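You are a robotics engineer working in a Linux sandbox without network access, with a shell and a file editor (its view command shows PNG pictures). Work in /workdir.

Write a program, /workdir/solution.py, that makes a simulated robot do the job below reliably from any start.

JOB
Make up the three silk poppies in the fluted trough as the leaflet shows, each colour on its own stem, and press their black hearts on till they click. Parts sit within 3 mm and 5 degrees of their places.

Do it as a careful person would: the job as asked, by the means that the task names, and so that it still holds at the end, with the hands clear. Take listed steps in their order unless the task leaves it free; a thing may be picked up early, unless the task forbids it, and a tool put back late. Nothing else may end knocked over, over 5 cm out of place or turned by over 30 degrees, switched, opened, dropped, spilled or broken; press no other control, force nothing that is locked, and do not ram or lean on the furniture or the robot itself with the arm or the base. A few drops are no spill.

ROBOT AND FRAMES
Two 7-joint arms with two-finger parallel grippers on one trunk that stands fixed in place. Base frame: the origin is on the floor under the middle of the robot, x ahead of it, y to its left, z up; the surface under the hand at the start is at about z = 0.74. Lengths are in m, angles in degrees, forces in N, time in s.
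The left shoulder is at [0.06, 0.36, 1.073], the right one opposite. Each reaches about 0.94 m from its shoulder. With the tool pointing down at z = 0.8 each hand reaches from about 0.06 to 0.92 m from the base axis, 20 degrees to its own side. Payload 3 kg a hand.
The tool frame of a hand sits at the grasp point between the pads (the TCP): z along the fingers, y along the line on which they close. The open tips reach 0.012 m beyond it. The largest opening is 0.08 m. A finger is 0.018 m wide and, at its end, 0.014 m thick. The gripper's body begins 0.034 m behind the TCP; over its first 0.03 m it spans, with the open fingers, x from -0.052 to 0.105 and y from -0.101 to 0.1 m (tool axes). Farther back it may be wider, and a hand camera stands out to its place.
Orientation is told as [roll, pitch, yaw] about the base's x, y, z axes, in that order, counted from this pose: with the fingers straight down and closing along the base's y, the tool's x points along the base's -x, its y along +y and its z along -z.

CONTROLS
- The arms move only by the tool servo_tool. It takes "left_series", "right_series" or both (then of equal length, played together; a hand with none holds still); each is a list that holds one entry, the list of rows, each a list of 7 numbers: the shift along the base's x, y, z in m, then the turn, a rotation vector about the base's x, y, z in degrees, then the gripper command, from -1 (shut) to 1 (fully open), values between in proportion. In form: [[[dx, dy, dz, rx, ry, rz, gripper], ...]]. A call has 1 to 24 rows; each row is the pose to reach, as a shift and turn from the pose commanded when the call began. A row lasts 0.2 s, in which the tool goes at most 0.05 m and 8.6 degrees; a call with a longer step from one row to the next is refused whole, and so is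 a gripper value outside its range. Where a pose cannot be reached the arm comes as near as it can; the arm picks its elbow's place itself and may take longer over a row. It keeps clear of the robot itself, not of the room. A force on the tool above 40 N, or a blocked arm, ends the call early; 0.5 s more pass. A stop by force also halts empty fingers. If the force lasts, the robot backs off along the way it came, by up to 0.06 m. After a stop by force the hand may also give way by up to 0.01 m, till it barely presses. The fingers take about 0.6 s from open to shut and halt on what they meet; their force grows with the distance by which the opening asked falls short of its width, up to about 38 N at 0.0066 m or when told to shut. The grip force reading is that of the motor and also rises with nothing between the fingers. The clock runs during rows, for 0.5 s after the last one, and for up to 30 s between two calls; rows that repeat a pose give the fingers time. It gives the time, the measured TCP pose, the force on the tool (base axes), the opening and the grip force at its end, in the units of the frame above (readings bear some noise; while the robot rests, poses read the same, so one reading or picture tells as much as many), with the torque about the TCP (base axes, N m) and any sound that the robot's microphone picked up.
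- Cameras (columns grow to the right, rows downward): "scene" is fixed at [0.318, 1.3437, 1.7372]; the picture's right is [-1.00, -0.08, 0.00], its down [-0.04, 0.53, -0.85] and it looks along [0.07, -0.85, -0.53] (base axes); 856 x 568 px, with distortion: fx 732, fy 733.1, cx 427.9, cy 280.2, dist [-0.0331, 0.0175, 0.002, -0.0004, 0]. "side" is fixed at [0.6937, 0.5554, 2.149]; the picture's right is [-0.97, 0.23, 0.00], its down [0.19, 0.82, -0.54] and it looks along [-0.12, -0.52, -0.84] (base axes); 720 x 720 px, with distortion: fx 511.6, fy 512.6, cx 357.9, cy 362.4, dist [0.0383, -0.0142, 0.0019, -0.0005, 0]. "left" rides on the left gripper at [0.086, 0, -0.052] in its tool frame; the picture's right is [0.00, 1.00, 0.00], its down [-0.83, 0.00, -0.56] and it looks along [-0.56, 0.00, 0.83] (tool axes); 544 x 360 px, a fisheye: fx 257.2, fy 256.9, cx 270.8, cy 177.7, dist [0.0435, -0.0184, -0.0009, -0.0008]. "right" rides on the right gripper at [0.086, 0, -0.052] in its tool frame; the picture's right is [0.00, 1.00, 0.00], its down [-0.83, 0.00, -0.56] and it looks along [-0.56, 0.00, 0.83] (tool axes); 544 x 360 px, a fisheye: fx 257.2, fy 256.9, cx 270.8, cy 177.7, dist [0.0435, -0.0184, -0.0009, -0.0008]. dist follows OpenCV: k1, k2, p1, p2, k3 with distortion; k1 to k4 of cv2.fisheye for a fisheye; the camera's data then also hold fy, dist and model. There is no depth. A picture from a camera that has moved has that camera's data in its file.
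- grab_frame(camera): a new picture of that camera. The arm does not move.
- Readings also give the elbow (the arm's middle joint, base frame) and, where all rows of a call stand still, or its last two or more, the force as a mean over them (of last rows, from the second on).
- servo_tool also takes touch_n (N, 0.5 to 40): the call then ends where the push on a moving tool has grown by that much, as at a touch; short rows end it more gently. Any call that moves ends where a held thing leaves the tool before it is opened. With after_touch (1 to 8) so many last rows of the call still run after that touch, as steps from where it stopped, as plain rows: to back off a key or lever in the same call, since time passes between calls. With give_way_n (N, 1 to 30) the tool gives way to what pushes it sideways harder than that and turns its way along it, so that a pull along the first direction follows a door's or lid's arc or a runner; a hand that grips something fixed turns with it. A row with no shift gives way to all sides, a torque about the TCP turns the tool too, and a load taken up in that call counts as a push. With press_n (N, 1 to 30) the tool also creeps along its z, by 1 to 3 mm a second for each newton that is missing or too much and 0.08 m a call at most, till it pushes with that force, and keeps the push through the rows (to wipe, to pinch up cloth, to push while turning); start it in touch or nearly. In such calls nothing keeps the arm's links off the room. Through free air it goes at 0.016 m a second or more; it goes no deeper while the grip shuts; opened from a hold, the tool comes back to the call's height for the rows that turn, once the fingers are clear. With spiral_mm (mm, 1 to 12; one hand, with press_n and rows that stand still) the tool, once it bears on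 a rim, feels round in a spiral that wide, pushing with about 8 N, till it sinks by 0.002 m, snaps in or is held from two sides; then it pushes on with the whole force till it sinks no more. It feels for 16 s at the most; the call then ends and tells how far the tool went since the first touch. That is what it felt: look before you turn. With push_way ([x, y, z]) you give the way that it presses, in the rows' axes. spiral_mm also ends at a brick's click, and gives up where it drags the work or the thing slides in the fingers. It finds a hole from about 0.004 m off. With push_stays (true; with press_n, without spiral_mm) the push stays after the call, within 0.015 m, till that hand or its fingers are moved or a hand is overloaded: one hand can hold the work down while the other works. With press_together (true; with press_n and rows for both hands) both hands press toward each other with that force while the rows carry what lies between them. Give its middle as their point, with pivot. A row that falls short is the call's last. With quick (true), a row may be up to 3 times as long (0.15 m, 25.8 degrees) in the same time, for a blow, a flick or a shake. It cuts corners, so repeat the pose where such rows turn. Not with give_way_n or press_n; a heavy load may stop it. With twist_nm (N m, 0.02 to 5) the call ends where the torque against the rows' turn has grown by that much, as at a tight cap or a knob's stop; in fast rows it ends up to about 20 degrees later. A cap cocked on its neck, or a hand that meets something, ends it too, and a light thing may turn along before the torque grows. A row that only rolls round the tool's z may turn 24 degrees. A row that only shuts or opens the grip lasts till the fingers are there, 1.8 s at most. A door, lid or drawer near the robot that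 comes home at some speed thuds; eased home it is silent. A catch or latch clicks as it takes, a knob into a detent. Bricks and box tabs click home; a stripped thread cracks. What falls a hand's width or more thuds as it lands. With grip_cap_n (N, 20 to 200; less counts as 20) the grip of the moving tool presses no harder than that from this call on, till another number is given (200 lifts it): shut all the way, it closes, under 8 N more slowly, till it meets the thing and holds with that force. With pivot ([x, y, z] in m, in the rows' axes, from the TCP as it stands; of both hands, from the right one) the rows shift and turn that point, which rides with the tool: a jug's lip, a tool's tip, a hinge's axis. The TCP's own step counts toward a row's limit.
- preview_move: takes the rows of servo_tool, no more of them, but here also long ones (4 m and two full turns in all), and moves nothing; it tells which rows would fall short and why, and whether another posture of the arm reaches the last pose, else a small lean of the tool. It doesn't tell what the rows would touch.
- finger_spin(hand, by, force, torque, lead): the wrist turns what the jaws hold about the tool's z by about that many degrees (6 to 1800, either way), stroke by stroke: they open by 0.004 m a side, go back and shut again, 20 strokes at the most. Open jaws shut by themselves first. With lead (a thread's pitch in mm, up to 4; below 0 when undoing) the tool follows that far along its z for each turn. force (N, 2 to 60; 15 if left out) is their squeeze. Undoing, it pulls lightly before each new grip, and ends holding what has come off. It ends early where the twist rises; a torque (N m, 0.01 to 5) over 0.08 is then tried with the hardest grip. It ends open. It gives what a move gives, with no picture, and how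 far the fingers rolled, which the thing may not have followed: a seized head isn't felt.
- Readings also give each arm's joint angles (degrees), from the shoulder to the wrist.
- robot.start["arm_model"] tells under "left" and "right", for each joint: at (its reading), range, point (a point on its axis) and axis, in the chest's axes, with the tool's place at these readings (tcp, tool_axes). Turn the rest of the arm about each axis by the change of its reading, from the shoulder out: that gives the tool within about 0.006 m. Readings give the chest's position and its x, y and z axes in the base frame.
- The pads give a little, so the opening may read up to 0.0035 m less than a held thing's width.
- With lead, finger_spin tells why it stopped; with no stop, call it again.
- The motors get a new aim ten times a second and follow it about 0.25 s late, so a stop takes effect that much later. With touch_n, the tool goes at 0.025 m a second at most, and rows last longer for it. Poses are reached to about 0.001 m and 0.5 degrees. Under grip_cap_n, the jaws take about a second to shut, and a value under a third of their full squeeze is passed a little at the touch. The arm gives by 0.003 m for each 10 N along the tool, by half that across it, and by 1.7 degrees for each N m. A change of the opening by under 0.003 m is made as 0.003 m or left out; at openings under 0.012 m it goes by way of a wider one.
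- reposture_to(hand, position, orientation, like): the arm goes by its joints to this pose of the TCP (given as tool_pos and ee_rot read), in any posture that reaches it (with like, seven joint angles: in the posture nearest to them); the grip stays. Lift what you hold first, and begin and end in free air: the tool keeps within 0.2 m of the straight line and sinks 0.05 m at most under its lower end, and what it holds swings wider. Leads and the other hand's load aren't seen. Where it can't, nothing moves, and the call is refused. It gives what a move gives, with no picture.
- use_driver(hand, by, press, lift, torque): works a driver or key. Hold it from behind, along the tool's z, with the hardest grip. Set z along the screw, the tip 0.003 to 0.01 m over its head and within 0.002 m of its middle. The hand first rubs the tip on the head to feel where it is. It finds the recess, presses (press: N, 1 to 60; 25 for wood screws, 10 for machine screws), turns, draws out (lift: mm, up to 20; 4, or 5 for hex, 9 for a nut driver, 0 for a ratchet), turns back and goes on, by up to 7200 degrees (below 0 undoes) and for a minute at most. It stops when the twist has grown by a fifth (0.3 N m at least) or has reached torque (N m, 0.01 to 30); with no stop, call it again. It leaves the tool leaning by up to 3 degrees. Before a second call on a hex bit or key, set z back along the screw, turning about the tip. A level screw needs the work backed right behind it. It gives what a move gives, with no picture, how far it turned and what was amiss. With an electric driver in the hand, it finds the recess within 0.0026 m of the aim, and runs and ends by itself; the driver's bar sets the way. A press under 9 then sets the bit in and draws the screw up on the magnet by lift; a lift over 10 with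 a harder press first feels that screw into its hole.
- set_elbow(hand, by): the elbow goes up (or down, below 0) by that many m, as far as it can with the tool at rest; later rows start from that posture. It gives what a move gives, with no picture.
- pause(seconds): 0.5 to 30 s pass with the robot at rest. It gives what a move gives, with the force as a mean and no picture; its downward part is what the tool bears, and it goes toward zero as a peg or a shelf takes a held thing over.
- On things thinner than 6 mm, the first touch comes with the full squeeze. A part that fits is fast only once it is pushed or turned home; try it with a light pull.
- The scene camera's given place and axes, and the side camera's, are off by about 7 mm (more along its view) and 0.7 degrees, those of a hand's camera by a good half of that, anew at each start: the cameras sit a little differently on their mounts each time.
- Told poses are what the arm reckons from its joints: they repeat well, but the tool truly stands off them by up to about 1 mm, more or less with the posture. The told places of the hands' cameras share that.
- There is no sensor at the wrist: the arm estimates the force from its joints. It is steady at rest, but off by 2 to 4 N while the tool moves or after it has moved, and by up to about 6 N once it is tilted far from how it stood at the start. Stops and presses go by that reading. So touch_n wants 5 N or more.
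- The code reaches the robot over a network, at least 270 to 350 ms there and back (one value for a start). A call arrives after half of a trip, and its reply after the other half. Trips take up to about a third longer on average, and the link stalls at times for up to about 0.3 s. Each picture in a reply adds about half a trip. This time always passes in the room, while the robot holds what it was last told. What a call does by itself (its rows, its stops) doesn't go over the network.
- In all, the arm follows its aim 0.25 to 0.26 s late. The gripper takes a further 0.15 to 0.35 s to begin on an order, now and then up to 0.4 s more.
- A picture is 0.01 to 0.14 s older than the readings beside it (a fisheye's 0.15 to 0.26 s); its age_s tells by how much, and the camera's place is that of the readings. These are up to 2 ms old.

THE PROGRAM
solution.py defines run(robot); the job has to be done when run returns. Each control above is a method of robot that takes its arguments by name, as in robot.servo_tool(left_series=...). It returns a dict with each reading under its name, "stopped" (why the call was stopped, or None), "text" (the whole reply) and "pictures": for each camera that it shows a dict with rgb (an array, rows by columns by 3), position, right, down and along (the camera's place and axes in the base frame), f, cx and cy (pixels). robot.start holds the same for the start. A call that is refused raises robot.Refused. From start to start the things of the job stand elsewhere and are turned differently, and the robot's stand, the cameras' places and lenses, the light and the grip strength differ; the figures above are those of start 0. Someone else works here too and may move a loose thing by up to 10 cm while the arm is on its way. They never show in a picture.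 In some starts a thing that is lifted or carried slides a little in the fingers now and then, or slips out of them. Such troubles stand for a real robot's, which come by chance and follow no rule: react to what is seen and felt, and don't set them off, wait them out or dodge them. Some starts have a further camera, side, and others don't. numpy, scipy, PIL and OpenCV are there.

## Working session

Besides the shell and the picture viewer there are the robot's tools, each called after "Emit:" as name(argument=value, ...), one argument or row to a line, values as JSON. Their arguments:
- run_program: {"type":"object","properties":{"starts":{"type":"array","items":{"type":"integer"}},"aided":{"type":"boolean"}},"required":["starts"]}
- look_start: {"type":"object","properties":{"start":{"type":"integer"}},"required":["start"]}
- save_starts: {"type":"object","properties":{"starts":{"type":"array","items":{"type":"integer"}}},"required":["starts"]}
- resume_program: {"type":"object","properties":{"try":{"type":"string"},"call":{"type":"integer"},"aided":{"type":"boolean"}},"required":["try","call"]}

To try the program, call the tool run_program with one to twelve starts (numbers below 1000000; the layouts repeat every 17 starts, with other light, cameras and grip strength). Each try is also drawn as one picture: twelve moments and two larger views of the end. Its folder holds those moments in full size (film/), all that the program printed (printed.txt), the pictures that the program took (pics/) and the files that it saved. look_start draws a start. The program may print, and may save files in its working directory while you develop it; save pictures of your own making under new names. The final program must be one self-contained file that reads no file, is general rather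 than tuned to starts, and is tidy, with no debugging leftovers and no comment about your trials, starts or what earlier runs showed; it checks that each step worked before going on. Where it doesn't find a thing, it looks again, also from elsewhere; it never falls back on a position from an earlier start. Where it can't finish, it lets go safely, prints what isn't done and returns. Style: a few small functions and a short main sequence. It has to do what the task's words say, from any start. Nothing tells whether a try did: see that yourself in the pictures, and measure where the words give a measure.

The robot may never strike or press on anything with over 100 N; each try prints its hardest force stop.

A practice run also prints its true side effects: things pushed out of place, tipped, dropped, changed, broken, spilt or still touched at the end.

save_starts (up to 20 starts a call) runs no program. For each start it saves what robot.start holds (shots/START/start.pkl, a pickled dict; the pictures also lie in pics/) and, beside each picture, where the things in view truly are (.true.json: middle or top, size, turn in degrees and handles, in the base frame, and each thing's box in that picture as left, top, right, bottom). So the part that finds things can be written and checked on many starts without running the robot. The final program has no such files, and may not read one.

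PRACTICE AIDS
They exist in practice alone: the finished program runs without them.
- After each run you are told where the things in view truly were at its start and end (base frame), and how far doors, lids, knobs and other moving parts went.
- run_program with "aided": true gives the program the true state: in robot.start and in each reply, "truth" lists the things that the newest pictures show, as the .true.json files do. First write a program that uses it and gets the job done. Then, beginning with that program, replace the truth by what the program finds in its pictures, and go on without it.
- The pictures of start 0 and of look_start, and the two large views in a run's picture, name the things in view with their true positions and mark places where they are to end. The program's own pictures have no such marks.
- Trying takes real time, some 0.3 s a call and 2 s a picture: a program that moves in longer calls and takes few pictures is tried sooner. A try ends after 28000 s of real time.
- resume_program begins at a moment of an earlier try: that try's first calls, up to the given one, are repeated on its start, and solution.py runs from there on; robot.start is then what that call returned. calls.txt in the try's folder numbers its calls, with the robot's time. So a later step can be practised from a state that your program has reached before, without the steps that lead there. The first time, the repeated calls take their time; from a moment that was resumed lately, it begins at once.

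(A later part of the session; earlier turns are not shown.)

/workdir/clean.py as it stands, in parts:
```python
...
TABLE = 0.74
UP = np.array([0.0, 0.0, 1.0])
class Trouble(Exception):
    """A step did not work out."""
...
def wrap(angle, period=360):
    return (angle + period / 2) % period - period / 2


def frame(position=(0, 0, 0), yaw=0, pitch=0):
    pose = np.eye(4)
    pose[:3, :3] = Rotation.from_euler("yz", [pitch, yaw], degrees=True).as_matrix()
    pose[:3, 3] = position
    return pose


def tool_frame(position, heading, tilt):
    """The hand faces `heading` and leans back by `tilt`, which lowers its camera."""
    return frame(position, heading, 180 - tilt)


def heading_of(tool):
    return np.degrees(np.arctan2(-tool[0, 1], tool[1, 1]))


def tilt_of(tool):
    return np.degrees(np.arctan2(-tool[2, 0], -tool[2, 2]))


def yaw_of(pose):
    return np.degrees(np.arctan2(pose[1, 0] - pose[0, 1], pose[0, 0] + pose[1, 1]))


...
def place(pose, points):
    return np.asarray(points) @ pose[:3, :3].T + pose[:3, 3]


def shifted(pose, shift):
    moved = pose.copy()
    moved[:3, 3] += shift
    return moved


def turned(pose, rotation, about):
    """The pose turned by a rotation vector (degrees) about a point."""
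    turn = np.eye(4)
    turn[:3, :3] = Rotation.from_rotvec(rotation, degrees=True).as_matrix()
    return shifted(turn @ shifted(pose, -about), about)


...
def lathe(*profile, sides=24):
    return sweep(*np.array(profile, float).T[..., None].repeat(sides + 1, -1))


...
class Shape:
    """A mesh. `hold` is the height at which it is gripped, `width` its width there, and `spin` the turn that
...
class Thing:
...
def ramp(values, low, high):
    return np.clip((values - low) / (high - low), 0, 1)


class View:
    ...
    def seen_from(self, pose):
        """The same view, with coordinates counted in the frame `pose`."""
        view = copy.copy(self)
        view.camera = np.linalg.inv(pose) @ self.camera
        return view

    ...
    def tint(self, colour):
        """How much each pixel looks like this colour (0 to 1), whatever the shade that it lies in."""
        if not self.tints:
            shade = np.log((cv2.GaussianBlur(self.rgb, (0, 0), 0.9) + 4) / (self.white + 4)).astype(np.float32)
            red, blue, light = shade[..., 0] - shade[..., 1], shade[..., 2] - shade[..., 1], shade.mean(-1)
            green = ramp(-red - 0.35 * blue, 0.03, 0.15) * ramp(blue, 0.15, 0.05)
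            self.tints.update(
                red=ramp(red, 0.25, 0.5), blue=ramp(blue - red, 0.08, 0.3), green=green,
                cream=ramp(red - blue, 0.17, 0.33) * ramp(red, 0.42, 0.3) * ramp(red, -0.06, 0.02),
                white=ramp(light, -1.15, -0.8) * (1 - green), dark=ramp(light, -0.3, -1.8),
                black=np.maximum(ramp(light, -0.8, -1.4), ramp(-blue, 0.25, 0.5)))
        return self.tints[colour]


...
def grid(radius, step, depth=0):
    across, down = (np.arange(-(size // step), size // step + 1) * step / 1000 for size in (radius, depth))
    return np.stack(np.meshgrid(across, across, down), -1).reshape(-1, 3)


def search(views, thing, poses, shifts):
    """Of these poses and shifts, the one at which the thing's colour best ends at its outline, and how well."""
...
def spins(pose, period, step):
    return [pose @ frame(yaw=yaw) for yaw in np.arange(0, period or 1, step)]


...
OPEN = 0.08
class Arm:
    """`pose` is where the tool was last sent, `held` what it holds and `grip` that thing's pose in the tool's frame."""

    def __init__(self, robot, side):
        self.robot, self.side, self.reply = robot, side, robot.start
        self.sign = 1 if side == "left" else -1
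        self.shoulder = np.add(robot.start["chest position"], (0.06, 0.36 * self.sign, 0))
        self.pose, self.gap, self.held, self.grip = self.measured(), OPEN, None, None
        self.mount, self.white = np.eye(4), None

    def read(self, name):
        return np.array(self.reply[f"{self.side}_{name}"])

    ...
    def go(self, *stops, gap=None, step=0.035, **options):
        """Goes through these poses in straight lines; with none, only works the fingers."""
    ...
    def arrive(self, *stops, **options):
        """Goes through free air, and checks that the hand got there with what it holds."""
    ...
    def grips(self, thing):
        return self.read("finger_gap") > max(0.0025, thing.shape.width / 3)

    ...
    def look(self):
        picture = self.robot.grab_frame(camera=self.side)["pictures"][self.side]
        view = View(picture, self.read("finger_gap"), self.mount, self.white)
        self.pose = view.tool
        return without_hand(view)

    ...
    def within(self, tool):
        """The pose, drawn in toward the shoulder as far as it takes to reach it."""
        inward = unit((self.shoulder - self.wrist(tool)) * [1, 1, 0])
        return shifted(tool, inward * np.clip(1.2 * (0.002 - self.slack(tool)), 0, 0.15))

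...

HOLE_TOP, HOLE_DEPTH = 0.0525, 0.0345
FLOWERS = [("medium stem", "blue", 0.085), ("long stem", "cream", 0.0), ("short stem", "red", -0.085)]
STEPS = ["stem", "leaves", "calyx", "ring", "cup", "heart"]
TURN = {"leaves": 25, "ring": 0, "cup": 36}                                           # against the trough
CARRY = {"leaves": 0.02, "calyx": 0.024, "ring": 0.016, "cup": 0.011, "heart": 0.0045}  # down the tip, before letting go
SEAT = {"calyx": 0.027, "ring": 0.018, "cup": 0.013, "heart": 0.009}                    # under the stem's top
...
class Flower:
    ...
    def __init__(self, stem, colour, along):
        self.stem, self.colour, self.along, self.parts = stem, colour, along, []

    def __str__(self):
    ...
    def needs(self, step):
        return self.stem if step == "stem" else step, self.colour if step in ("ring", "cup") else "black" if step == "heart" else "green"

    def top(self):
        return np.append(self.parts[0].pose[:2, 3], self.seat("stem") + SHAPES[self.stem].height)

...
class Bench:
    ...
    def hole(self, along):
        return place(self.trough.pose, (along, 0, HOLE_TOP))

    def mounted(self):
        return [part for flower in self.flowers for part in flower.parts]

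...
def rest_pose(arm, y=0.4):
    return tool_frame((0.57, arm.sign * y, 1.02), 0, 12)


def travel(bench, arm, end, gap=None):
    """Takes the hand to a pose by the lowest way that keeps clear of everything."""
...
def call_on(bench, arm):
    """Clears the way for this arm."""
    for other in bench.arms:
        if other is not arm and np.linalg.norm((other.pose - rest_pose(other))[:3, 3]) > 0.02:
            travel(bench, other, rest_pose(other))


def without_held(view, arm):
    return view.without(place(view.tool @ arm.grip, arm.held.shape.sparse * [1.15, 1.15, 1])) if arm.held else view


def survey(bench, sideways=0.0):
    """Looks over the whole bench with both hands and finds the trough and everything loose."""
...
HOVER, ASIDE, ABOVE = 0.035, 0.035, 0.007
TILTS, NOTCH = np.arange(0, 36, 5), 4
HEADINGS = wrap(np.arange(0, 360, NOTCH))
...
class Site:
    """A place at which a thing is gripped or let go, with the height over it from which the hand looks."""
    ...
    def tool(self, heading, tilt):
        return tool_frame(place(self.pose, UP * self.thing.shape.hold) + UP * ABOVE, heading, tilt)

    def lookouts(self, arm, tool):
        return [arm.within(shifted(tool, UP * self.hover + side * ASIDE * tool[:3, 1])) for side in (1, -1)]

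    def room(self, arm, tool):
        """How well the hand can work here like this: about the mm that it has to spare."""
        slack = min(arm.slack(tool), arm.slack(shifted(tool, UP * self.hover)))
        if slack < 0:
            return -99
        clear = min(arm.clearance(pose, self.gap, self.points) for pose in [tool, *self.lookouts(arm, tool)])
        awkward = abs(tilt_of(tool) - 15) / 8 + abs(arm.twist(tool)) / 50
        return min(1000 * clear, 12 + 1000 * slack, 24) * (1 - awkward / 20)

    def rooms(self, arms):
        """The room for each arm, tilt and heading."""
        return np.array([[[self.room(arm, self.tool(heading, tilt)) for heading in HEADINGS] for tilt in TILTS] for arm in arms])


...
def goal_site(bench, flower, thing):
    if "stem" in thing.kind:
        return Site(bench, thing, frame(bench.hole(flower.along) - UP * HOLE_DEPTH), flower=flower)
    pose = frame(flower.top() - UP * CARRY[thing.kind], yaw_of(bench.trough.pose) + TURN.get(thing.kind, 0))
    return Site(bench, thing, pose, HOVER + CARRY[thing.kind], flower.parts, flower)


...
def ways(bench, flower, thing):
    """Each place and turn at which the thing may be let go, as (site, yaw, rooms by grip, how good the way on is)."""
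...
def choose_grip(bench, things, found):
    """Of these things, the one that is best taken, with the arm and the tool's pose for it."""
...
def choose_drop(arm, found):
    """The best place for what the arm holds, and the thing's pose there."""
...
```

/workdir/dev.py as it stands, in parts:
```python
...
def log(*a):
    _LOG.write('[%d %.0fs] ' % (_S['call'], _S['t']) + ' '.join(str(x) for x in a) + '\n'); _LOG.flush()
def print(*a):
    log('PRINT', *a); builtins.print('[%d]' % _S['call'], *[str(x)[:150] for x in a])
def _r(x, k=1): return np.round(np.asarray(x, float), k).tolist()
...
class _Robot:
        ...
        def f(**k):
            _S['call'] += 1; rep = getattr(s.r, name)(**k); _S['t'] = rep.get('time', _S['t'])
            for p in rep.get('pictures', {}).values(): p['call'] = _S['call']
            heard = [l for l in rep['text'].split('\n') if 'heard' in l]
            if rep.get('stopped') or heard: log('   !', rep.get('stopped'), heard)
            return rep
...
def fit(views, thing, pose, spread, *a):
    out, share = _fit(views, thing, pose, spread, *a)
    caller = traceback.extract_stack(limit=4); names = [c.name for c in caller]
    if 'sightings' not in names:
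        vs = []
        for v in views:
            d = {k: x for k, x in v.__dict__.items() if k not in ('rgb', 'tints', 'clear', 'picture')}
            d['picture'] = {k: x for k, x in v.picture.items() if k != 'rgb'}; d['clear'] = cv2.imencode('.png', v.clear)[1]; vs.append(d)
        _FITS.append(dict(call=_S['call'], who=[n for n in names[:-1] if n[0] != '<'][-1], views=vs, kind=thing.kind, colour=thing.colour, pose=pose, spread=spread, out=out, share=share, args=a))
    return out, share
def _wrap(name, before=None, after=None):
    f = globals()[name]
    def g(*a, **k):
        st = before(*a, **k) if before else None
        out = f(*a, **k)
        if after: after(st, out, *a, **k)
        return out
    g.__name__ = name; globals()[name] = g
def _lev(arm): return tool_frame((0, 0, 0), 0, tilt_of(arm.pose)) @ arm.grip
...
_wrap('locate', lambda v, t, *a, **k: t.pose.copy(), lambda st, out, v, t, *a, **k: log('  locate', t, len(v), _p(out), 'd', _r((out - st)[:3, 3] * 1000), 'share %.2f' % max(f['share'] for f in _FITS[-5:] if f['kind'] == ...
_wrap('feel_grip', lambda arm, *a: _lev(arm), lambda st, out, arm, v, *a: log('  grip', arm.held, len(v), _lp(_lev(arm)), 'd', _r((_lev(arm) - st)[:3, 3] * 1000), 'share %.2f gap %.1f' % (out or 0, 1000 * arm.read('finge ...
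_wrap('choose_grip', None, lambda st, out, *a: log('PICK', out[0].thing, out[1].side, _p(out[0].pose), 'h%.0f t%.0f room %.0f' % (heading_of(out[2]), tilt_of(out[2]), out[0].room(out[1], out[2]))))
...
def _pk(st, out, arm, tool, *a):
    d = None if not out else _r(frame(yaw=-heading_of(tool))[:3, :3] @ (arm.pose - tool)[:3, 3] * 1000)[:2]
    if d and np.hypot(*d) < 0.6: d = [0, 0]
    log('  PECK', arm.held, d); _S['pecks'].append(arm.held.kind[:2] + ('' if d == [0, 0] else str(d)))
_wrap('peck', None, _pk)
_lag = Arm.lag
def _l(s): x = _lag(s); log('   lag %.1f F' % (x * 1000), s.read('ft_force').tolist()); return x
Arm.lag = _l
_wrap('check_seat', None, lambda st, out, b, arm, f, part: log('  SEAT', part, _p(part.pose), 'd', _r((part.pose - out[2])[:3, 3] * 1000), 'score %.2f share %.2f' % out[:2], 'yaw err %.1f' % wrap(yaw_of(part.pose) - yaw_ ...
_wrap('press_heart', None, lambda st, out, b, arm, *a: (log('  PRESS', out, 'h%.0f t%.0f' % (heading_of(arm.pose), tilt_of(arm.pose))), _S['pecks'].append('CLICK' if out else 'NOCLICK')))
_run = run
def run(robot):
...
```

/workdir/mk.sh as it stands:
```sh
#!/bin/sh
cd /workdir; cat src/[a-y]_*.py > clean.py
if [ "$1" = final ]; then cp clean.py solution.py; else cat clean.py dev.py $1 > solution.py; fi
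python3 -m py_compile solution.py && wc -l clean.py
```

```bash
cd /workdir && cat > sub.py <<'E'
def sub(p,a,b):
    p=p if '.' in p else __import__('glob').glob('/workdir/src/%s_*.py'%p)[0]
    s=open(p).read(); assert s.count(a)==1,(p,s.count(a),a); open(p,'w').write(s.replace(a,b,1))
E
cat > src/h_work.py <<'E'


# ---------------------------------------------------------------- taking and placing

PECKS = [(0, 0), (1.2, 0), (-1.2, 0), (2.4, 0), (-2.4, 0), (0.6, 1), (-0.6, 1), (-0.6, -1), (0.6, -1),
         (3.6, 0), (-3.6, 0), (1.8, 1), (-1.8, 1), (-1.8, -1), (1.8, -1)]  # ahead and across, in mm


def look_at(bench, arm, site, tool):
    """Three views of a site: from high above, and from either side of the way down to it."""
    call_on(bench, arm)
    views = []
    for lookout in site.lookouts(arm, tool):
        travel(bench, arm, lookout, None if arm.held else site.gap)
        views.append(arm.look())
    return views


def best_fit(views, thing, pose, spread):
    """Petals are nearly alike, so each of the five is tried in front."""
    turns = spins(pose, 360, 72) if thing.shape.spin == 72 else [pose]
    return max((fit(views, thing, turn, spread) for turn in turns), key=lambda result: result[1])


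def locate(views, thing, height=3):
    """Finds a thing again near where it was, in close views, to a fraction of a mm."""
    lean = 2 if "stem" in thing.kind else 0
    turns = [thing.pose @ frame(yaw=yaw) for yaw in ((-10, 0, 10) if thing.shape.spin else (0,))]
    pose, _ = search(views, thing, turns, grid(13, 1.3))
    pose, _ = search(views, thing, [pose], grid(4, 1, height))
    pose, share = best_fit(views, thing, pose, (3, 3, height, lean, lean, 6 * bool(thing.shape.spin)))
    if share < 0.3:
        raise Trouble(f"the {thing} is not where it was")
    return pose


def after_slide(views, thing, pose, spread):
    """The best fit if the thing has slid down, swung or turned between the pads."""
    middle = place(pose, UP * thing.shape.hold)
    swings = np.linspace(-1, 1, 21) * (5 if "stem" in thing.kind else 30)
    drops = np.outer(np.arange(-0.016, 0.008, 0.001), UP)
    pose, _ = search(views, thing, [turned(pose, (0, swing, 0), middle) for swing in swings], drops)
    if thing.shape.spin:
        pose, _ = search(views, thing, [pose @ frame(yaw=yaw) for yaw in range(-30, 31, 5)], drops / 5)
    return fit(views, thing, fit(views, thing, pose, spread)[0], spread)


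def feel_grip(arm, views, just_gripped=False):
    """Measures how the held thing sits in the fingers. Spreads count from the hand: ahead, across and up."""
    thing, level = arm.held, tool_frame((0, 0, 0), 0, tilt_of(views[-1].tool))
    views, before = [view.seen_from(view.tool @ np.linalg.inv(level)) for view in views], level @ arm.grip
    is_stem, spin = "stem" in thing.kind, bool(thing.shape.spin)
    if just_gripped:
        pose, share = fit(views, thing, before, (0.3, 1, 0.3, 2, 1, 0) if is_stem else (0.15, 1, 0.7, 0.3, 0.3, 8 * spin))
    else:
        pose, share = fit(views, thing, before, (0.3, 0.3, 0.3, 1, 3, 0) if is_stem else (0.03, 0.3, 0.7, 0.3, 0.2, 2 * spin))
        slid, better = after_slide(views, thing, before, (1, 0.3, 2, 1, 6, 0) if is_stem else (0.6, 0.3, 3, 0.5, 4, 4 * spin))
        if 1 - better < 0.75 * (1 - share):
            pose, share = slid, better
    if is_stem and not just_gripped:
        pose, _ = fit(views[:1], Thing("foot", "green"), pose, (2, 0.3, 0, 0, 0, 0), (3, 2, 1.5))
    arm.grip = np.linalg.inv(level) @ pose
    return share


def pick(bench, things, found):
    """Takes up the handiest of these things; returns the arm that holds it."""
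    site, arm, tool = choose_grip(bench, things, found)
    thing = site.thing
    thing.pose = locate(look_at(bench, arm, site, tool), thing)
    floor = min(FLOORS, key=lambda height: abs(height - thing.pose[2, 3]))
    site = Site(bench, thing, shifted(thing.pose, UP * (floor - thing.pose[2, 3])))
    tool = site.tool(heading_of(tool), tilt_of(tool))
    if site.room(arm, tool) < 1:
        raise Trouble(f"the {thing} lies closer to something than it seemed")
    arm.arrive(shifted(tool, UP * site.hover))
    arm.arrive(shifted(tool, UP * 0.006), tool, step=0.012)
    arm.go(gap=0, grip_cap_n=20 if thing.shape.spin else 200)
    if abs(arm.read("finger_gap") - thing.shape.width) > 0.005:
        raise Trouble(f"the fingers did not close on the {thing}")
    view = arm.look()
    arm.held, arm.grip, arm.doubt = thing, np.linalg.inv(view.tool) @ thing.pose, False
    arm.grip[1, 3] -= place(arm.grip, UP * thing.shape.hold)[1]
    feel_grip(arm, [view], just_gripped=True)
    arm.sag = (view.tool @ arm.grip)[2, 3] - floor
    arm.arrive(shifted(arm.pose, UP * site.hover), step=0.015)
    return arm


def mouth(bench, site, views):
    """The point at which the held thing's foot has to enter: a hole's middle, or the top of a stem."""
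    kind, flower = site.thing.kind, site.flower
    if "stem" in kind:
        target = Thing("eyelet", "white", frame(bench.hole(flower.along)))
    else:
        in_red = flower.colour == "red" and kind in ("cup", "heart")
        target = Thing(f"tip for {kind}", "yellow" if in_red else "green", frame(flower.top()))
    return np.append(locate(views, target, 0.3 if "stem" in kind else 3)[:2, 3], target.pose[2, 3])


def aim(bench, arm, site, pose, depth):
    """Brings the held thing just over its place; returns the tool's pose at which it is about to enter."""
    tool, foot_views = pose @ np.linalg.inv(arm.grip), []
    if "stem" in arm.held.kind:  # its foot shows only against the table, not against the foam
        call_on(bench, arm)
        travel(bench, arm, arm.within(shifted(tool, bench.trough.pose[:3, :3] @ (0, -0.085, site.hover))))
        foot_views.append(arm.look())
    views = look_at(bench, arm, site, tool)
    for closer in (True, False):
        share = feel_grip(arm, foot_views + views)
        entry = mouth(bench, site, [without_held(view, arm) for view in views]) + UP * arm.sag
        tool = frame(entry, yaw_of(pose)) @ np.linalg.inv(arm.grip)
        if share < 0.25 or site.room(arm, shifted(tool, -UP * depth)) < 1:
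            arm.doubt = True
            raise Trouble(f"the {arm.held} sits too badly in the fingers")
        if closer:
            arm.arrive(shifted(tool, UP * (site.hover - depth)), shifted(tool, UP * 0.008), step=0.02)
            views.append(arm.look())
    return tool


def peck(arm, tool, depth, offsets):
    """Dips the held thing into its place, trying round about where it meets a rim; tells whether it went in."""
    for ahead, across in offsets:
        start = shifted(tool, frame(yaw=heading_of(tool))[:3, :3] @ (ahead, across, 0) / 1000)
        arm.arrive(shifted(start, UP * 0.004))
        arm.go(shifted(start, -UP * 0.0045), step=0.004)
        lag = arm.lag()
        if lag < 0.0022 and depth > 0.005:
            arm.go(shifted(start, -UP * depth), step=0.005, touch_n=9)
        if lag < 0.0022 and start[2, 3] - arm.pose[2, 3] > depth / 2:
            return True
        arm.go(shifted(start, UP * (0.004 if lag < 0.007 else 0.016)))
        if lag > 0.007:
            break
    return False


def thread(bench, arm, site, pose):
    """Puts the held part on its stem, or the held stem in its hole. A stem swings in the fingers when it meets
    a rim, so it is measured anew after each dip."""
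    is_stem = "stem" in arm.held.kind
    depth = HOLE_DEPTH - 0.001 if is_stem else CARRY[arm.held.kind]
    for offsets in [[offset] for offset in PECKS[:9]] if is_stem else [PECKS[:5], PECKS]:
        if peck(arm, aim(bench, arm, site, pose, depth), depth, offsets):
            return
    arm.doubt = True
    raise Trouble(f"the {arm.held} does not go in")


def set_down(bench, arm, site, pose):
    """Stands the held part on the table."""
    call_on(bench, arm)
    travel(bench, arm, shifted(pose @ np.linalg.inv(arm.grip), UP * site.hover))
    feel_grip(arm, [arm.look()])
    tool = shifted(pose @ np.linalg.inv(arm.grip), UP * (arm.sag + 0.0005))
    arm.go(shifted(tool, UP * 0.015), tool, step=0.005, touch_n=9)


def let_go(arm, rise):
    thing, arm.held = arm.held, None
    thing.pose = arm.pose @ arm.grip
    arm.go(gap=arm.read("finger_gap") + (0.007 if thing.kind == "heart" else 0.014))
    arm.arrive(shifted(arm.pose, UP * rise), step=0.015)


def check_seat(bench, arm, flower, part):
    """Looks whether the part sits where it belongs; returns by how much it is turned from the leaflet's way."""
    seat = frame((*part.pose[:2, 3], flower.seat(part.kind)), yaw_of(part.pose))
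    model = Thing("crown", "yellow") if part.kind == "heart" else part
    for side, height in ((0, 0.055), (25, 0.09), (-25, 0.03)):
        heading = yaw_of(bench.trough.pose) + 90 + side * arm.sign
        front = place(seat, UP * part.shape.hold) + frame(yaw=heading)[:3, :3] @ (-0.1, 0, height)
        travel(bench, arm, arm.within(tool_frame(front, heading, 15)), OPEN)
        views = [arm.look()]
        pose, _ = search(views, model, spins(seat, model.shape.spin, 6), grid(1, 1, 8))
        pose, share = best_fit(views, model, pose, (0.7, 0.7, 3, 1, 1, 5 * bool(model.shape.spin)))
        if share > 0.3 and abs(pose[2, 3] - seat[2, 3]) < 0.005:
            part.pose = frame(seat[:3, 3], yaw_of(pose))
            return wrap(yaw_of(pose) - bench.leaflet_yaw(part), part.shape.spin) if part.shape.spin else 0
    raise Trouble(f"the {part} has not stayed in its place")


def turn_home(bench, arm, flower, part, angle):
    """Turns a part on its stem. Leaves lie too low for the hand, so they are turned with the stem."""
    handle = flower.parts[0] if part.kind == "leaves" else part
    site = Site(bench, handle, frame((*part.pose[:2, 3], handle.pose[2, 3])), skip=flower.parts)
    tool = site.handiest(arm, (0, angle))
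    travel(bench, arm, shifted(tool, UP * site.hover), site.gap)
    arm.arrive(tool, step=0.012)
    arm.go(gap=0, grip_cap_n=20)
    arm.go(turned(tool, UP * angle, site.pose[:3, 3]))
    arm.go(gap=site.gap)
    arm.arrive(shifted(arm.pose, UP * site.hover), step=0.015)


def press_heart(bench, arm, flower):
    """Presses the heart home with the shut fingertips, a few newtons at a time, till it clicks."""
    heart = flower.parts[-1]
    tool = Site(bench, heart, heart.pose, skip=flower.parts).handiest(arm, upright=0.5)
    tool[:3, 3] = place(heart.pose, UP * heart.shape.height) - 0.012 * tool[:3, 2]
    call_on(bench, arm)
    travel(bench, arm, shifted(tool, UP * 0.035))
    arm.arrive(shifted(tool, UP * 0.03), gap=0, grip_cap_n=200)
    arm.arrive(shifted(tool, UP * 0.005), step=0.01)
    rest, heard = arm.read("ft_force")[2], ""
    for depth in np.arange(0.003, 0.025, 0.003):
        arm.go(shifted(tool, -UP * depth), step=0.003)
        heard += arm.reply["text"]
        if "snap" in heard or arm.read("ft_force")[2] - rest > 30:
            break
    arm.go(shifted(tool, UP * 0.04), step=0.01)
    flower.clicked = "snap" in heard + arm.reply["text"]
    if not flower.clicked:
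        raise Trouble("the heart has not clicked")
E
cat > src/j_job.py <<'E'


# ---------------------------------------------------------------- the job

def lift_clear(bench):
    """Frees the hands after a mishap and lifts them a little."""
    for arm in bench.arms:
        if arm.held and not arm.grips(arm.held):
            arm.held = None
        if not arm.held and arm.gap == 0:
            arm.go(gap=arm.read("finger_gap") + 0.014)
        if arm.pose[2, 3] < 1:
            arm.go(arm.within(shifted(arm.pose, UP * 0.05)), step=0.015)


def carry(bench, flower, step):
    """Takes the flower's next part one leg of its way: to its place, or to where it can be gripped better."""
    arm = next((arm for arm in bench.arms if arm.held), None)
    things = [arm.held] if arm else bench.in_sight(*flower.needs(step))
    goal, found = ways(bench, flower, things[0])
    arm = arm or pick(bench, things, found)
    part = arm.held
    site, pose = choose_drop(arm, [way for way in found if not (arm.doubt and way[0] is goal)] or found)
    (thread if site.flower else set_down)(bench, arm, site, pose)
    let_go(arm, site.hover)
    if site is goal:
        error = check_seat(bench, arm, flower, part)
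        bench.loose.remove(part)
        flower.parts.append(part)
        flower.arm = arm
        for _ in range(3):
            if abs(error) > 3:
                turn_home(bench, arm, flower, part, -error)
                error = check_seat(bench, arm, flower, part)


def do_step(bench, flower, step):
    """Works at one step of one flower till it is done, looking the bench over again after each mishap."""
    mishap = False
    for _ in range(9):
        try:
            if mishap:
                lift_clear(bench)
                survey(bench)
            mishap = False
            if len(flower.parts) <= STEPS.index(step):
                carry(bench, flower, step)
            if len(flower.parts) == len(STEPS):
                press_heart(bench, flower.arm, flower)
        except Trouble as trouble:
            print(f"{flower}, {step}: {trouble}")
            mishap = True
        if flower.clicked if step == "heart" else len(flower.parts) > STEPS.index(step) and not mishap:
            return
    raise Trouble(f"the {step} of the {flower} is not in place")


def run(robot):
    bench = Bench(robot)
    try:
        survey(bench)
        for step in STEPS:
            for flower in bench.flowers:
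                do_step(bench, flower, step)
    except Trouble as trouble:
        print("Not finished:", trouble)
    for arm in bench.arms:
        travel(bench, arm, rest_pose(arm))
E
python3 - <<'E'
from sub import sub
sub('b','''    "foam":''','''    "foot": Shape(lathe((0, 0), *((3.36, z) for z in range(0, 25, 4)), (0, 24))),
    "crown": Shape(lathe((0, 18), (7.5, 18), (7.8, 19), (7.3, 20.5), (4, 22.3), (0, 23))),
    "foam":''')
sub('c','white=ramp(light','yellow=ramp(-blue, 0.35, 0.65), white=ramp(light')
sub('e','self.mount, self.white = np.eye(4), None','self.mount, self.white, self.sag, self.doubt = np.eye(4), None, 0, False')
sub('e','''that thing's pose in the tool's frame."""''','''that thing's pose in the tool's frame.
    `sag` is how much too high the camera sees the held thing, and `doubt` is set when the grip has proved no good."""''')
sub('f','HOLE_TOP, HOLE_DEPTH = 0.0525, 0.0345','HOLE_TOP, HOLE_DEPTH = 0.0525, 0.0345\nFLOORS = [TABLE, TABLE + 0.004, TABLE + HOLE_TOP - HOLE_DEPTH]  # of the table, the rack and the trough\'s holes')
sub('f','self.parts = stem, colour, along, []','self.parts = stem, colour, along, []\n        self.arm, self.clicked = None, False')
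sub('f','''    def mounted(self):''','''    def leaflet_yaw(self, part):
        return yaw_of(self.trough.pose) + TURN.get(part.kind, 0)

    def in_sight(self, kind, colour):
        things = [thing for thing in self.loose if (thing.kind, thing.colour) == (kind, colour) and thing.pose is not None]
        if not things:
            raise Trouble(f"the {colour} {kind} is not to be seen")
        return things

    def mounted(self):''')
sub('f','tool_frame((0.57, arm.sign','tool_frame((0.62 if arm.held else 0.57, arm.sign')
sub('g','yaw_of(bench.trough.pose) + TURN.get(thing.kind, 0))','bench.leaflet_yaw(thing))')
sub('g','''        return tool_frame(place(self.pose, UP * self.thing.shape.hold) + UP * ABOVE, heading, tilt)
''','''        point = place(self.pose, UP * self.thing.shape.hold) + UP * ABOVE
        point[2] = max(point[2], TABLE + 0.0015 + 0.012 * np.cos(np.radians(tilt)) + 0.009 * abs(np.sin(np.radians(tilt))))
        return tool_frame(point, heading, tilt)
''')
sub('g','''        return [arm.within(shifted(tool, UP * self.hover + side * ASIDE * tool[:3, 1])) for side in (1, -1)]''',
'''        over = shifted(tool, UP * self.hover)
        return [arm.within(over @ frame(offset)) for offset in ((-0.045, 0, -0.055), (0, ASIDE, 0), (0, -ASIDE, 0))]''')
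sub('g','for pose in [tool, *self.lookouts(arm, tool)])','for pose in [tool, *self.lookouts(arm, tool)[1:]])')
sub('g','''    def rooms(self, arms):''','''    def handiest(self, arm, turns=(0,), upright=0):
        """The tool's pose with the most room, also when it is turned by these angles."""
        def worth(way):
            return min(self.room(arm, self.tool(way[0] + turn, way[1])) for turn in turns) - upright * way[1]
        return self.tool(*max(itertools.product(HEADINGS[::2], TILTS), key=worth))

    def rooms(self, arms):''')
sub('h','''    floor = min(FLOORS, key=lambda height: abs(height - thing.pose[2, 3]))''','''    floor = min(FLOORS[1:], key=lambda height: abs(height - thing.pose[2, 3])) if "stem" in thing.kind else TABLE''')
sub('h','min(FLOORS[1:], key','min(STEM_FLOORS, key')
sub('f',"FLOORS = [TABLE, TABLE + 0.004, TABLE + HOLE_TOP - HOLE_DEPTH]  # of the table, the rack and the trough's holes","STEM_FLOORS = [TABLE + 0.004, TABLE + HOLE_TOP - HOLE_DEPTH]  # in the rack and in the trough")
s=open('dev.py').read()
a=s.index("_wrap('check_seat'"); b=s.index("_run = run")
s=s[:a]+'''_wrap('check_seat', None, lambda st, out, b, arm, f, part: log('  SEAT', part, 'dz %.1f' % (1000 * (_FITS[-1]['out'][2, 3] - f.seat(part.kind))), 'share %.2f' % max(x['share'] for x in _FITS[-5:] if x['call'] == _S['call']), 'yaw err %.1f' % out))
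_wrap('turn_home', None, lambda st, out, b, arm, f, part, angle: (log('  TURN', part, _r(angle)), _S['pecks'].append('T%d' % angle)))
_wrap('press_heart', None, lambda st, out, b, arm, *a: (log('  PRESS', 'h%.0f t%.0f' % (heading_of(arm.pose), tilt_of(arm.pose))), _S['pecks'].append('CLICK')))
_wrap('set_down', None, lambda st, out, *a: _S['pecks'].append('_'))
'''+s[b:]
s=s.replace("lambda arm, *a: _lev(arm), lambda st, out, arm, v, *a:","lambda arm, *a, **k: _lev(arm), lambda st, out, arm, v, *a, **k:")
s=s.replace("'share %.2f gap %.1f' % (out or 0, 1000 * arm.read('finger_gap'))","'share %.2f gap %.1f sag %.1f' % (out or 0, 1000 * arm.read('finger_gap'), 1000 * arm.sag)")
s=s.replace('''    d = None if not out else _r(frame(yaw=-heading_of(tool))[:3, :3] @ (arm.pose - tool)[:3, 3] * 1000)[:2]
    if d and np.hypot(*d) < 0.6: d = [0, 0]
    log('  PECK', arm.held, d); _S['pecks'].append(arm.held.kind[:2] + ('' if d == [0, 0] else str(d)))''','''    n = _S.pop('lags', 0); d = a[1][n - 1] if out else None
    log('  PECK', arm.held, d); _S['pecks'].append(arm.held.kind[:2] + ('' if d == (0, 0) else 'X' if d is None else '(%g,%g)' % d))''')
s=s.replace("def _l(s): x = _lag(s);","def _l(s): x = _lag(s); _S['lags'] = _S.get('lags', 0) + 1;")
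s=s.replace("[n for n in names[:-1] if n[0] != '<'][-1]","[n for n in names[:-1] if n[0] != '<' and n != 'best_fit'][-1]").replace("limit=4","limit=5")
open('dev.py','w').write(s)
E
./mk.sh; python3 -m pyflakes clean.py 2>/dev/null | head
```

```text
1093 clean.py
```

Emit:
run_program(
  starts=[9,3,1,6,7,12],
)

```text
start 9: the program ran to its end; ended at 821 s after 423 calls; force stops 1, the hardest at 40 N; side effects: none; picture: runs/024_start9/film.png
truly, at the start (base frame, m): fluted trough middle [0.713, -0.034, 0.767], turned -102.0 degrees; short stem middle [0.86, 0.198, 0.812], turned -90.0 degrees; leaf pair middle [0.791, 0.153, 0.748], turned -77.0 degrees; flower calyx middle [0.603, 0.04, 0.744], turned -98.0 degrees; wide petal ring middle [0.785, -0.326, 0.748], turned -73.0 degrees; small petal cup middle [0.595, -0.417, 0.751], turned -95.0 degrees; long stem middle [0.86, 0.299, 0.842], turned -90.0 degrees; leaf pair middle [0.748, 0.253, 0.748], turned -49.0 degrees; flower calyx middle [0.744, 0.139, 0.744], turned -63.0 degrees; wide petal ring middle [0.855, -0.457, 0.748], turned -43.0 degrees; small petal cup middle [0.599, -0.208, 0.751], turned -39.0 degrees; medium stem middle [0.86, 0.247, 0.827], turned -90.0 degrees; leaf pair middle [0.671, 0.389, 0.748], turned 2.0 degrees; flower calyx middle [0.671, 0.213, 0.744], turned -27.0 degrees; wide petal ring middle [0.773, -0.217, 0.748], turned -15.0 degrees; small petal cup middle [0.589, -0.337, 0.751], turned -32.0 degrees
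truly, at the end (base frame, m): fluted trough middle [0.713, -0.034, 0.767], turned -102.0 degrees; short stem middle [0.731, 0.049, 0.826], turned -126.0 degrees; leaf pair middle [0.731, 0.049, 0.83], turned -79.0 degrees; flower calyx middle [0.695, -0.116, 0.901], turned -138.0 degrees; wide petal ring middle [0.785, -0.326, 0.748], turned -73.0 degrees; small petal cup middle [0.595, -0.417, 0.751], turned -95.0 degrees; long stem middle [0.713, -0.034, 0.856], turned -122.0 degrees; leaf pair middle [0.713, -0.033, 0.854], turned -78.0 degrees; flower calyx middle [0.731, 0.05, 0.871], turned -1.0 degrees; wide petal ring middle [0.761, -0.153, 0.748], turned -16.0 degrees; small petal cup middle [0.599, -0.208, 0.751], turned -39.0 degrees; medium stem middle [0.695, -0.116, 0.841], turned 161.0 degrees; leaf pair middle [0.695, -0.116, 0.842], turned -76.0 degrees; flower calyx middle [0.713, -0.033, 0.931], turned -45.0 degrees; wide petal ring middle [0.695, -0.116, 0.914], turned -31.0 degrees; small petal cup middle [0.589, -0.337, 0.751], turned -32.0 degrees
[275] blue poppy, ring: the right arm stopped: stopped in row 8 (right hand): the force on the tool passed its limit at 40 N (the readings are from after th
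[327] cream poppy, ring: the right arm stopped: stopped in row 14 (right hand): the held thing left the tool; the commanded pose is now the measured one
[328] cream poppy, ring: the cream ring has left the fingers
[348] cream poppy, ring: the cream ring is not where it was
[361] cream poppy, ring: the cream ring is not to be seen
[373] cream poppy, ring: the cream ring is not to be seen
[385] cream poppy, ring: there is no room to take the cream ring to its place
[397] cream poppy, ring: the cream ring is not to be seen
[409] cream poppy, ring: the cream ring is not to be seen
[421] cream poppy, ring: the cream ring is not to be seen
[421] Not finished: the ring of the cream poppy is not in place
calls 423 sim 821.1 real 809 me lo sh le T-4 le T-6 le ca ca ca ri

start 3: the program ran to its end; ended at 1470 s after 834 calls; force stops 0; side effects: none; picture: runs/024_start3/film.png
truly, at the start (base frame, m): fluted trough middle [0.731, -0.046, 0.767], turned -102.0 degrees; short stem middle [0.86, 0.198, 0.812], turned -90.0 degrees; leaf pair middle [0.76, 0.159, 0.748], turned -63.0 degrees; flower calyx middle [0.673, 0.182, 0.744], turned -81.0 degrees; wide petal ring middle [0.822, -0.33, 0.748], turned -73.0 degrees; small petal cup middle [0.611, -0.379, 0.751], turned -54.0 degrees; long stem middle [0.86, 0.299, 0.842], turned -90.0 degrees; leaf pair middle [0.754, 0.245, 0.748], turned -14.0 degrees; flower calyx middle [0.628, 0.179, 0.744], turned 0.0 degrees; wide petal ring middle [0.84, -0.448, 0.748], turned -62.0 degrees; small petal cup middle [0.608, -0.112, 0.751], turned -4.0 degrees; medium stem middle [0.86, 0.247, 0.827], turned -90.0 degrees; leaf pair middle [0.657, 0.348, 0.748], turned 5.0 degrees; flower calyx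 middle [0.773, 0.302, 0.744], turned -15.0 degrees; wide petal ring middle [0.78, -0.239, 0.748], turned -34.0 degrees; small petal cup middle [0.659, -0.304, 0.751], turned 34.0 degrees
truly, at the end (base frame, m): fluted trough middle [0.731, -0.046, 0.767], turned -102.0 degrees; short stem middle [0.748, 0.037, 0.826], turned -121.0 degrees; leaf pair middle [0.729, -0.046, 0.854], turned -88.0 degrees; flower calyx middle [0.748, 0.036, 0.871], turned 156.0 degrees; wide petal ring middle [0.748, 0.036, 0.884], turned -174.0 degrees; small petal cup middle [0.748, 0.036, 0.892], turned -139.0 degrees; long stem middle [0.729, -0.046, 0.856], turned -122.0 degrees; leaf pair middle [0.748, 0.037, 0.83], turned -76.0 degrees; flower calyx middle [0.727, -0.047, 0.931], turned -17.0 degrees; wide petal ring middle [0.727, -0.047, 0.944], turned -51.0 degrees; small petal cup middle [0.727, -0.047, 0.952], turned -23.0 degrees; medium stem middle [0.714, -0.13, 0.841], turned 160.0 degrees; leaf pair middle [0.714, -0.13, 0.842], turned -76.0 degrees; flower calyx middle [0.714, -0.129, 0.901], turned -85.0 degrees; wide petal ring middle [0.714, -0.129, 0.914], turned -30.0 degrees; small petal cup middle [0.714, -0.13, 0.922], turned 80.0 degrees
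[354] cream poppy, ring: the cream ring is not where it was
[374] cream poppy, ring: the cream ring is not where it was
[696] cream poppy, heart: the black heart does not go in
[784] red poppy, heart: the heart has not clicked
[810] red poppy, heart: the heart has not clicked
calls 834 sim 1469.5 real 1794 me loX loX loX lo(2.4,0) shX sh(1.2,0) le T-6 le T3 le ca ca ca ri ri T-10 ri(1.2,0) cu cuX cu T3 T-9 T-15 cu he CLICK heX heX _ he CLICK he CLICK

start 1: the program ran to its end; ended at 1694 s after 979 calls; force stops 0; side effects: none; picture: runs/024_start1/film.png
truly, at the start (base frame, m): fluted trough middle [0.799, -0.043, 0.767], turned -76.0 degrees; short stem middle [0.86, 0.198, 0.812], turned -90.0 degrees; leaf pair middle [0.776, 0.145, 0.748], turned -75.0 degrees; flower calyx middle [0.719, 0.172, 0.744], turned -102.0 degrees; wide petal ring middle [0.874, -0.225, 0.748], turned -92.0 degrees; small petal cup middle [0.607, -0.33, 0.751], turned -54.0 degrees; long stem middle [0.86, 0.299, 0.842], turned -90.0 degrees; leaf pair middle [0.8, 0.265, 0.748], turned -13.0 degrees; flower calyx middle [0.647, 0.251, 0.744], turned -2.0 degrees; wide petal ring middle [0.781, -0.43, 0.748], turned -58.0 degrees; small petal cup middle [0.673, -0.206, 0.751], turned -12.0 degrees; medium stem middle [0.86, 0.247, 0.827], turned -90.0 degrees; leaf pair middle [0.768, 0.363, 0.748], turned -12.0 degrees; flower calyx middle [0.689, 0.315, 0.744], turned 4.0 degrees; wide petal ring middle [0.797, -0.245, 0.748], turned 6.0 degrees; small petal cup middle [0.678, -0.371, 0.751], turned -5.0 degrees
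truly, at the end (base frame, m): fluted trough middle [0.799, -0.043, 0.767], turned -76.0 degrees; short stem middle [0.779, 0.04, 0.826], turned -113.0 degrees; leaf pair middle [0.779, 0.04, 0.83], turned -52.0 degrees; flower calyx middle [0.819, -0.125, 0.901], turned -66.0 degrees; wide petal ring middle [0.779, 0.041, 0.884], turned -146.0 degrees; small petal cup middle [0.779, 0.04, 0.892], turned -111.0 degrees; long stem middle [0.797, -0.042, 0.856], turned -114.0 degrees; leaf pair middle [0.796, -0.041, 0.854], turned -58.0 degrees; flower calyx middle [0.794, -0.041, 0.931], turned -20.0 degrees; wide petal ring middle [0.794, -0.041, 0.944], turned -6.0 degrees; small petal cup middle [0.794, -0.041, 0.952], turned -43.0 degrees; medium stem middle [0.819, -0.125, 0.841], turned 161.0 degrees; leaf pair middle [0.819, -0.125, 0.842], turned -51.0 degrees; flower calyx middle [0.779, 0.04, 0.871], turned -31.0 degrees; wide petal ring middle [0.819, -0.125, 0.914], turned 66.0 degrees; small petal cup middle [0.819, -0.126, 0.922], turned 107.0 degrees
[227] red poppy, leaves: the green tip for leaves is not where it was
[248] red poppy, leaves: the green tip for leaves is not where it was
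[269] red poppy, leaves: the green tip for leaves is not where it was
[673] cream poppy, heart: the heart has not clicked
[699] cream poppy, heart: the heart has not clicked
[723] cream poppy, heart: the heart has not clicked
[779] red poppy, heart: the heart has not clicked
[804] red poppy, heart: the heart has not clicked
[829] red poppy, heart: the heart has not clicked
[853] red poppy, heart: the heart has not clicked
[878] red poppy, heart: the heart has not clicked
[902] red poppy, heart: the heart has not clicked
[927] red poppy, heart: the heart has not clicked
[952] red poppy, heart: the heart has not clicked
[977] red poppy, heart: the heart has not clicked
[977] Not finished: the heart of the red poppy is not in place
calls 979 sim 1693.3 real 2108 me meX me(1.2,0) lo sh _ le le le T-12 ca(1.2,0) ca ca(-1.2,0) riX ri ri _ ri cu cu cu(-1.2,0) he CLICK he(1.2,0) CLICK he

start 6: the program ran to its end; ended at 1390 s after 702 calls; force stops 0; side effects: poppy heart1 on the floor; picture: runs/024_start6/film.png
truly, at the start (base frame, m): fluted trough middle [0.782, -0.044, 0.767], turned -91.0 degrees; short stem middle [0.86, 0.198, 0.812], turned -90.0 degrees; leaf pair middle [0.794, 0.134, 0.748], turned -91.0 degrees; flower calyx middle [0.714, 0.056, 0.744], turned -87.0 degrees; wide petal ring middle [0.829, -0.309, 0.748], turned -79.0 degrees; small petal cup middle [0.609, -0.425, 0.751], turned -86.0 degrees; long stem middle [0.86, 0.299, 0.842], turned -90.0 degrees; leaf pair middle [0.804, 0.249, 0.748], turned -64.0 degrees; flower calyx middle [0.715, 0.231, 0.744], turned -60.0 degrees; wide petal ring middle [0.897, -0.43, 0.748], turned -33.0 degrees; small petal cup middle [0.615, -0.184, 0.751], turned -51.0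 degrees; medium stem middle [0.86, 0.247, 0.827], turned -90.0 degrees; leaf pair middle [0.787, 0.397, 0.748], turned 4.0 degrees; flower calyx middle [0.594, 0.176, 0.744], turned -10.0 degrees; wide petal ring middle [0.811, -0.212, 0.748], turned -3.0 degrees; small petal cup middle [0.653, -0.262, 0.751], turned -13.0 degrees
truly, at the end (base frame, m): fluted trough middle [0.782, -0.044, 0.767], turned -91.0 degrees; short stem middle [0.783, 0.041, 0.826], turned -101.0 degrees; leaf pair middle [0.781, -0.128, 0.842], turned -66.0 degrees; flower calyx middle [0.783, 0.041, 0.871], turned -109.0 degrees; wide petal ring middle [0.782, 0.041, 0.884], turned -90.0 degrees; small petal cup middle [0.782, 0.041, 0.892], turned -54.0 degrees; long stem middle [0.782, -0.044, 0.856], turned -112.0 degrees; leaf pair middle [0.782, -0.044, 0.854], turned -68.0 degrees; flower calyx middle [0.782, -0.044, 0.931], turned -66.0 degrees; wide petal ring middle [0.782, -0.044, 0.944], turned -19.0 degrees; small petal cup middle [0.781, -0.044, 0.952], turned -55.0 degrees; medium stem middle [0.78, -0.128, 0.841], turned 156.0 degrees; leaf pair middle [0.782, 0.041, 0.83], turned -67.0 degrees; flower calyx middle [0.78, -0.128, 0.901], turned -27.0 degrees; wide petal ring middle [0.78, -0.128, 0.914], turned -18.0 degrees; small petal cup middle [0.78, -0.127, 0.922], turned 90.0 degrees
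[132] blue poppy, leaves: the fingers did not close on the green leaves
[388] cream poppy, ring: the cream ring sits too badly in the fingers
[604] cream poppy, heart: the left arm fell short
[618] cream poppy, heart: the left arm fell short
[631] cream poppy, heart: the left arm fell short
[644] cream poppy, heart: the left arm fell short
[657] cream poppy, heart: the left arm fell short
[670] cream poppy, heart: the left arm fell short
[683] cream poppy, heart: the left arm fell short
[696] cream poppy, heart: the left arm fell short
[701] cream poppy, heart: the left arm stopped: stopped in row 5 (left hand): the held thing left the tool; the commanded pose is now the measured one
[701] Not finished: the heart of the cream poppy is not in place
Traceback (most recent call last):
  File "solution.py", line 1155, in run
    try: _run(_Robot(robot))
         ~~~~^^^^^^^^^^^^^^^
  File "solution.py", line 1093, in run
    travel(bench, arm, rest_pose(arm))
    ~~~~~~^^^^^^^^^^^^^^^^^^^^^^^^^^^^
  File "solution.py", line 674, in travel
    arm.arrive(*route, gap=gap)
    ~~~~~~~~~~^^^^^^^^^^^^^^^^^
  File "solution.py", line 486, in arrive
    raise Trouble(f"the {self.held} has left the fingers")
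<run_path>.Trouble: the black heart has left the fingers

calls 702 sim 1390.0 real 1430 me loX lo(1.2,0) shX sh(1.2,0) _ le T-3 le le T8 ca ca ca ri(-1.2,0) _ ri ri cu cu _ cu he CLICK

start 7: the program ran to its end; ended at 1273 s after 670 calls; force stops 0; side effects: poppy heart0 on the floor; poppy heart1 on the floor; picture: runs/024_start7/film.png
truly, at the start (base frame, m): fluted trough middle [0.742, -0.038, 0.767], turned -111.0 degrees; short stem middle [0.86, 0.198, 0.812], turned -90.0 degrees; leaf pair middle [0.783, 0.144, 0.748], turned -83.0 degrees; flower calyx middle [0.613, 0.05, 0.744], turned -59.0 degrees; wide petal ring middle [0.872, -0.288, 0.748], turned -55.0 degrees; small petal cup middle [0.722, -0.438, 0.751], turned -86.0 degrees; long stem middle [0.86, 0.299, 0.842], turned -90.0 degrees; leaf pair middle [0.761, 0.216, 0.748], turned 0.0 degrees; flower calyx middle [0.693, 0.157, 0.744], turned -48.0 degrees; wide petal ring middle [0.756, -0.318, 0.748], turned -48.0 degrees; small petal cup middle [0.662, -0.232, 0.751], turned -29.0 degrees; medium stem middle [0.86, 0.247, 0.827], turned -90.0 degrees; leaf pair middle [0.734, 0.396, 0.748], turned 18.0 degrees; flower calyx middle [0.747, 0.31, 0.744], turned 21.0 degrees; wide petal ring middle [0.779, -0.227, 0.748], turned -3.0 degrees; small petal cup middle [0.574, -0.331, 0.751], turned 6.0 degrees
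truly, at the end (base frame, m): fluted trough middle [0.742, -0.038, 0.767], turned -111.0 degrees; short stem middle [0.772, 0.042, 0.826], turned -143.0 degrees; leaf pair middle [0.743, -0.038, 0.854], turned -85.0 degrees; flower calyx middle [0.745, -0.039, 0.931], turned -78.0 degrees; wide petal ring middle [0.771, 0.041, 0.884], turned -111.0 degrees; small petal cup middle [0.772, 0.042, 0.892], turned -149.0 degrees; long stem middle [0.743, -0.039, 0.856], turned -113.0 degrees; leaf pair middle [0.772, 0.042, 0.83], turned -87.0 degrees; flower calyx middle [0.771, 0.041, 0.871], turned -92.0 degrees; wide petal ring middle [0.745, -0.039, 0.944], turned -41.0 degrees; small petal cup middle [0.745, -0.039, 0.952], turned -2.0 degrees; medium stem middle [0.714, -0.116, 0.841], turned -168.0 degrees; leaf pair middle [0.714, -0.117, 0.842], turned -152.0 degrees; flower calyx middle [0.716, -0.115, 0.901], turned 30.0 degrees; wide petal ring middle [0.716, -0.115, 0.914], turned -110.0 degrees; small petal cup middle [0.716, -0.115, 0.922], turned 69.0 degrees
[228] cream poppy, calyx: the green calyx is not where it was
[521] blue poppy, heart: the black heart has not stayed in its place
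[551] blue poppy, heart: the green tip for heart is not where it was
[570] blue poppy, heart: the green tip for heart is not where it was
[589] blue poppy, heart: the green tip for heart is not where it was
[603] blue poppy, heart: the left arm stopped: stopped in row 9 (left hand): the held thing left the tool; the commanded pose is now the measured one
[633] blue poppy, heart: the green tip for heart is not where it was
[642] blue poppy, heart: the right arm stopped: stopped in row 8 (right hand): the held thing left the tool; the commanded pose is now the measured one
[656] blue poppy, heart: the black heart is not to be seen
[668] blue poppy, heart: the black heart is not to be seen
[668] Not finished: the heart of the blue poppy is not in place
calls 670 sim 1272.8 real 1353 me lo shX sh(1.2,0) le le le T-8 ca ca ca ri ri _ ri cu cu _ cu he(-1.2,0)

start 12: the program ran to its end; ended at 1647 s after 937 calls; force stops 0; side effects: none; picture: runs/024_start12/film.png
truly, at the start (base frame, m): fluted trough middle [0.759, -0.05, 0.767], turned -114.0 degrees; short stem middle [0.86, 0.198, 0.812], turned -90.0 degrees; leaf pair middle [0.815, 0.145, 0.748], turned -63.0 degrees; flower calyx middle [0.626, 0.092, 0.744], turned -37.0 degrees; wide petal ring middle [0.785, -0.328, 0.748], turned -75.0 degrees; small petal cup middle [0.606, -0.428, 0.751], turned -41.0 degrees; long stem middle [0.86, 0.299, 0.842], turned -90.0 degrees; leaf pair middle [0.747, 0.178, 0.748], turned -54.0 degrees; flower calyx middle [0.676, 0.233, 0.744], turned -50.0 degrees; wide petal ring middle [0.78, -0.43, 0.748], turned -12.0 degrees; small petal cup middle [0.61, -0.242, 0.751], turned -12.0 degrees; medium stem middle [0.86, 0.247, 0.827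], turned -90.0 degrees; leaf pair middle [0.662, 0.385, 0.748], turned 33.0 degrees; flower calyx middle [0.619, 0.32, 0.744], turned 7.0 degrees; wide petal ring middle [0.76, -0.232, 0.748], turned -6.0 degrees; small petal cup middle [0.696, -0.317, 0.751], turned -22.0 degrees
truly, at the end (base frame, m): fluted trough middle [0.759, -0.05, 0.767], turned -115.0 degrees; short stem middle [0.794, 0.027, 0.826], turned -133.0 degrees; leaf pair middle [0.794, 0.027, 0.83], turned 82.0 degrees; flower calyx middle [0.724, -0.128, 0.901], turned -14.0 degrees; wide petal ring middle [0.794, 0.027, 0.884], turned -135.0 degrees; small petal cup middle [0.794, 0.027, 0.892], turned 135.0 degrees; long stem middle [0.76, -0.052, 0.856], turned -116.0 degrees; leaf pair middle [0.76, -0.052, 0.854], turned -90.0 degrees; flower calyx middle [0.762, -0.055, 0.931], turned -69.0 degrees; wide petal ring middle [0.762, -0.055, 0.944], turned 30.0 degrees; small petal cup middle [0.762, -0.055, 0.952], turned -9.0 degrees; medium stem middle [0.724, -0.128, 0.841], turned 169.0 degrees; leaf pair middle [0.723, -0.127, 0.842], turned -91.0 degrees; flower calyx middle [0.794, 0.027, 0.871], turned -25.0 degrees; wide petal ring middle [0.724, -0.127, 0.914], turned -41.0 degrees; small petal cup middle [0.724, -0.127, 0.922], turned -8.0 degrees
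[589] cream poppy, heart: the heart has not clicked
[615] cream poppy, heart: the heart has not clicked
[640] cream poppy, heart: the heart has not clicked
[665] cream poppy, heart: the heart has not clicked
[727] red poppy, heart: the heart has not clicked
[753] red poppy, heart: the heart has not clicked
[779] red poppy, heart: the heart has not clicked
[805] red poppy, heart: the heart has not clicked
[831] red poppy, heart: the heart has not clicked
[857] red poppy, heart: the heart has not clicked
[883] red poppy, heart: the heart has not clicked
[909] red poppy, heart: the heart has not clicked
[935] red poppy, heart: the heart has not clicked
[935] Not finished: the heart of the red poppy is not in place
calls 937 sim 1646.5 real 2187 meX me(1.2,0) lo shX sh(1.2,0) le T3 le _ le ca(-1.2,0) ca ca ri ri _ ri cu cu _ cu T-3 T-14 he CLICK he CLICK he
```

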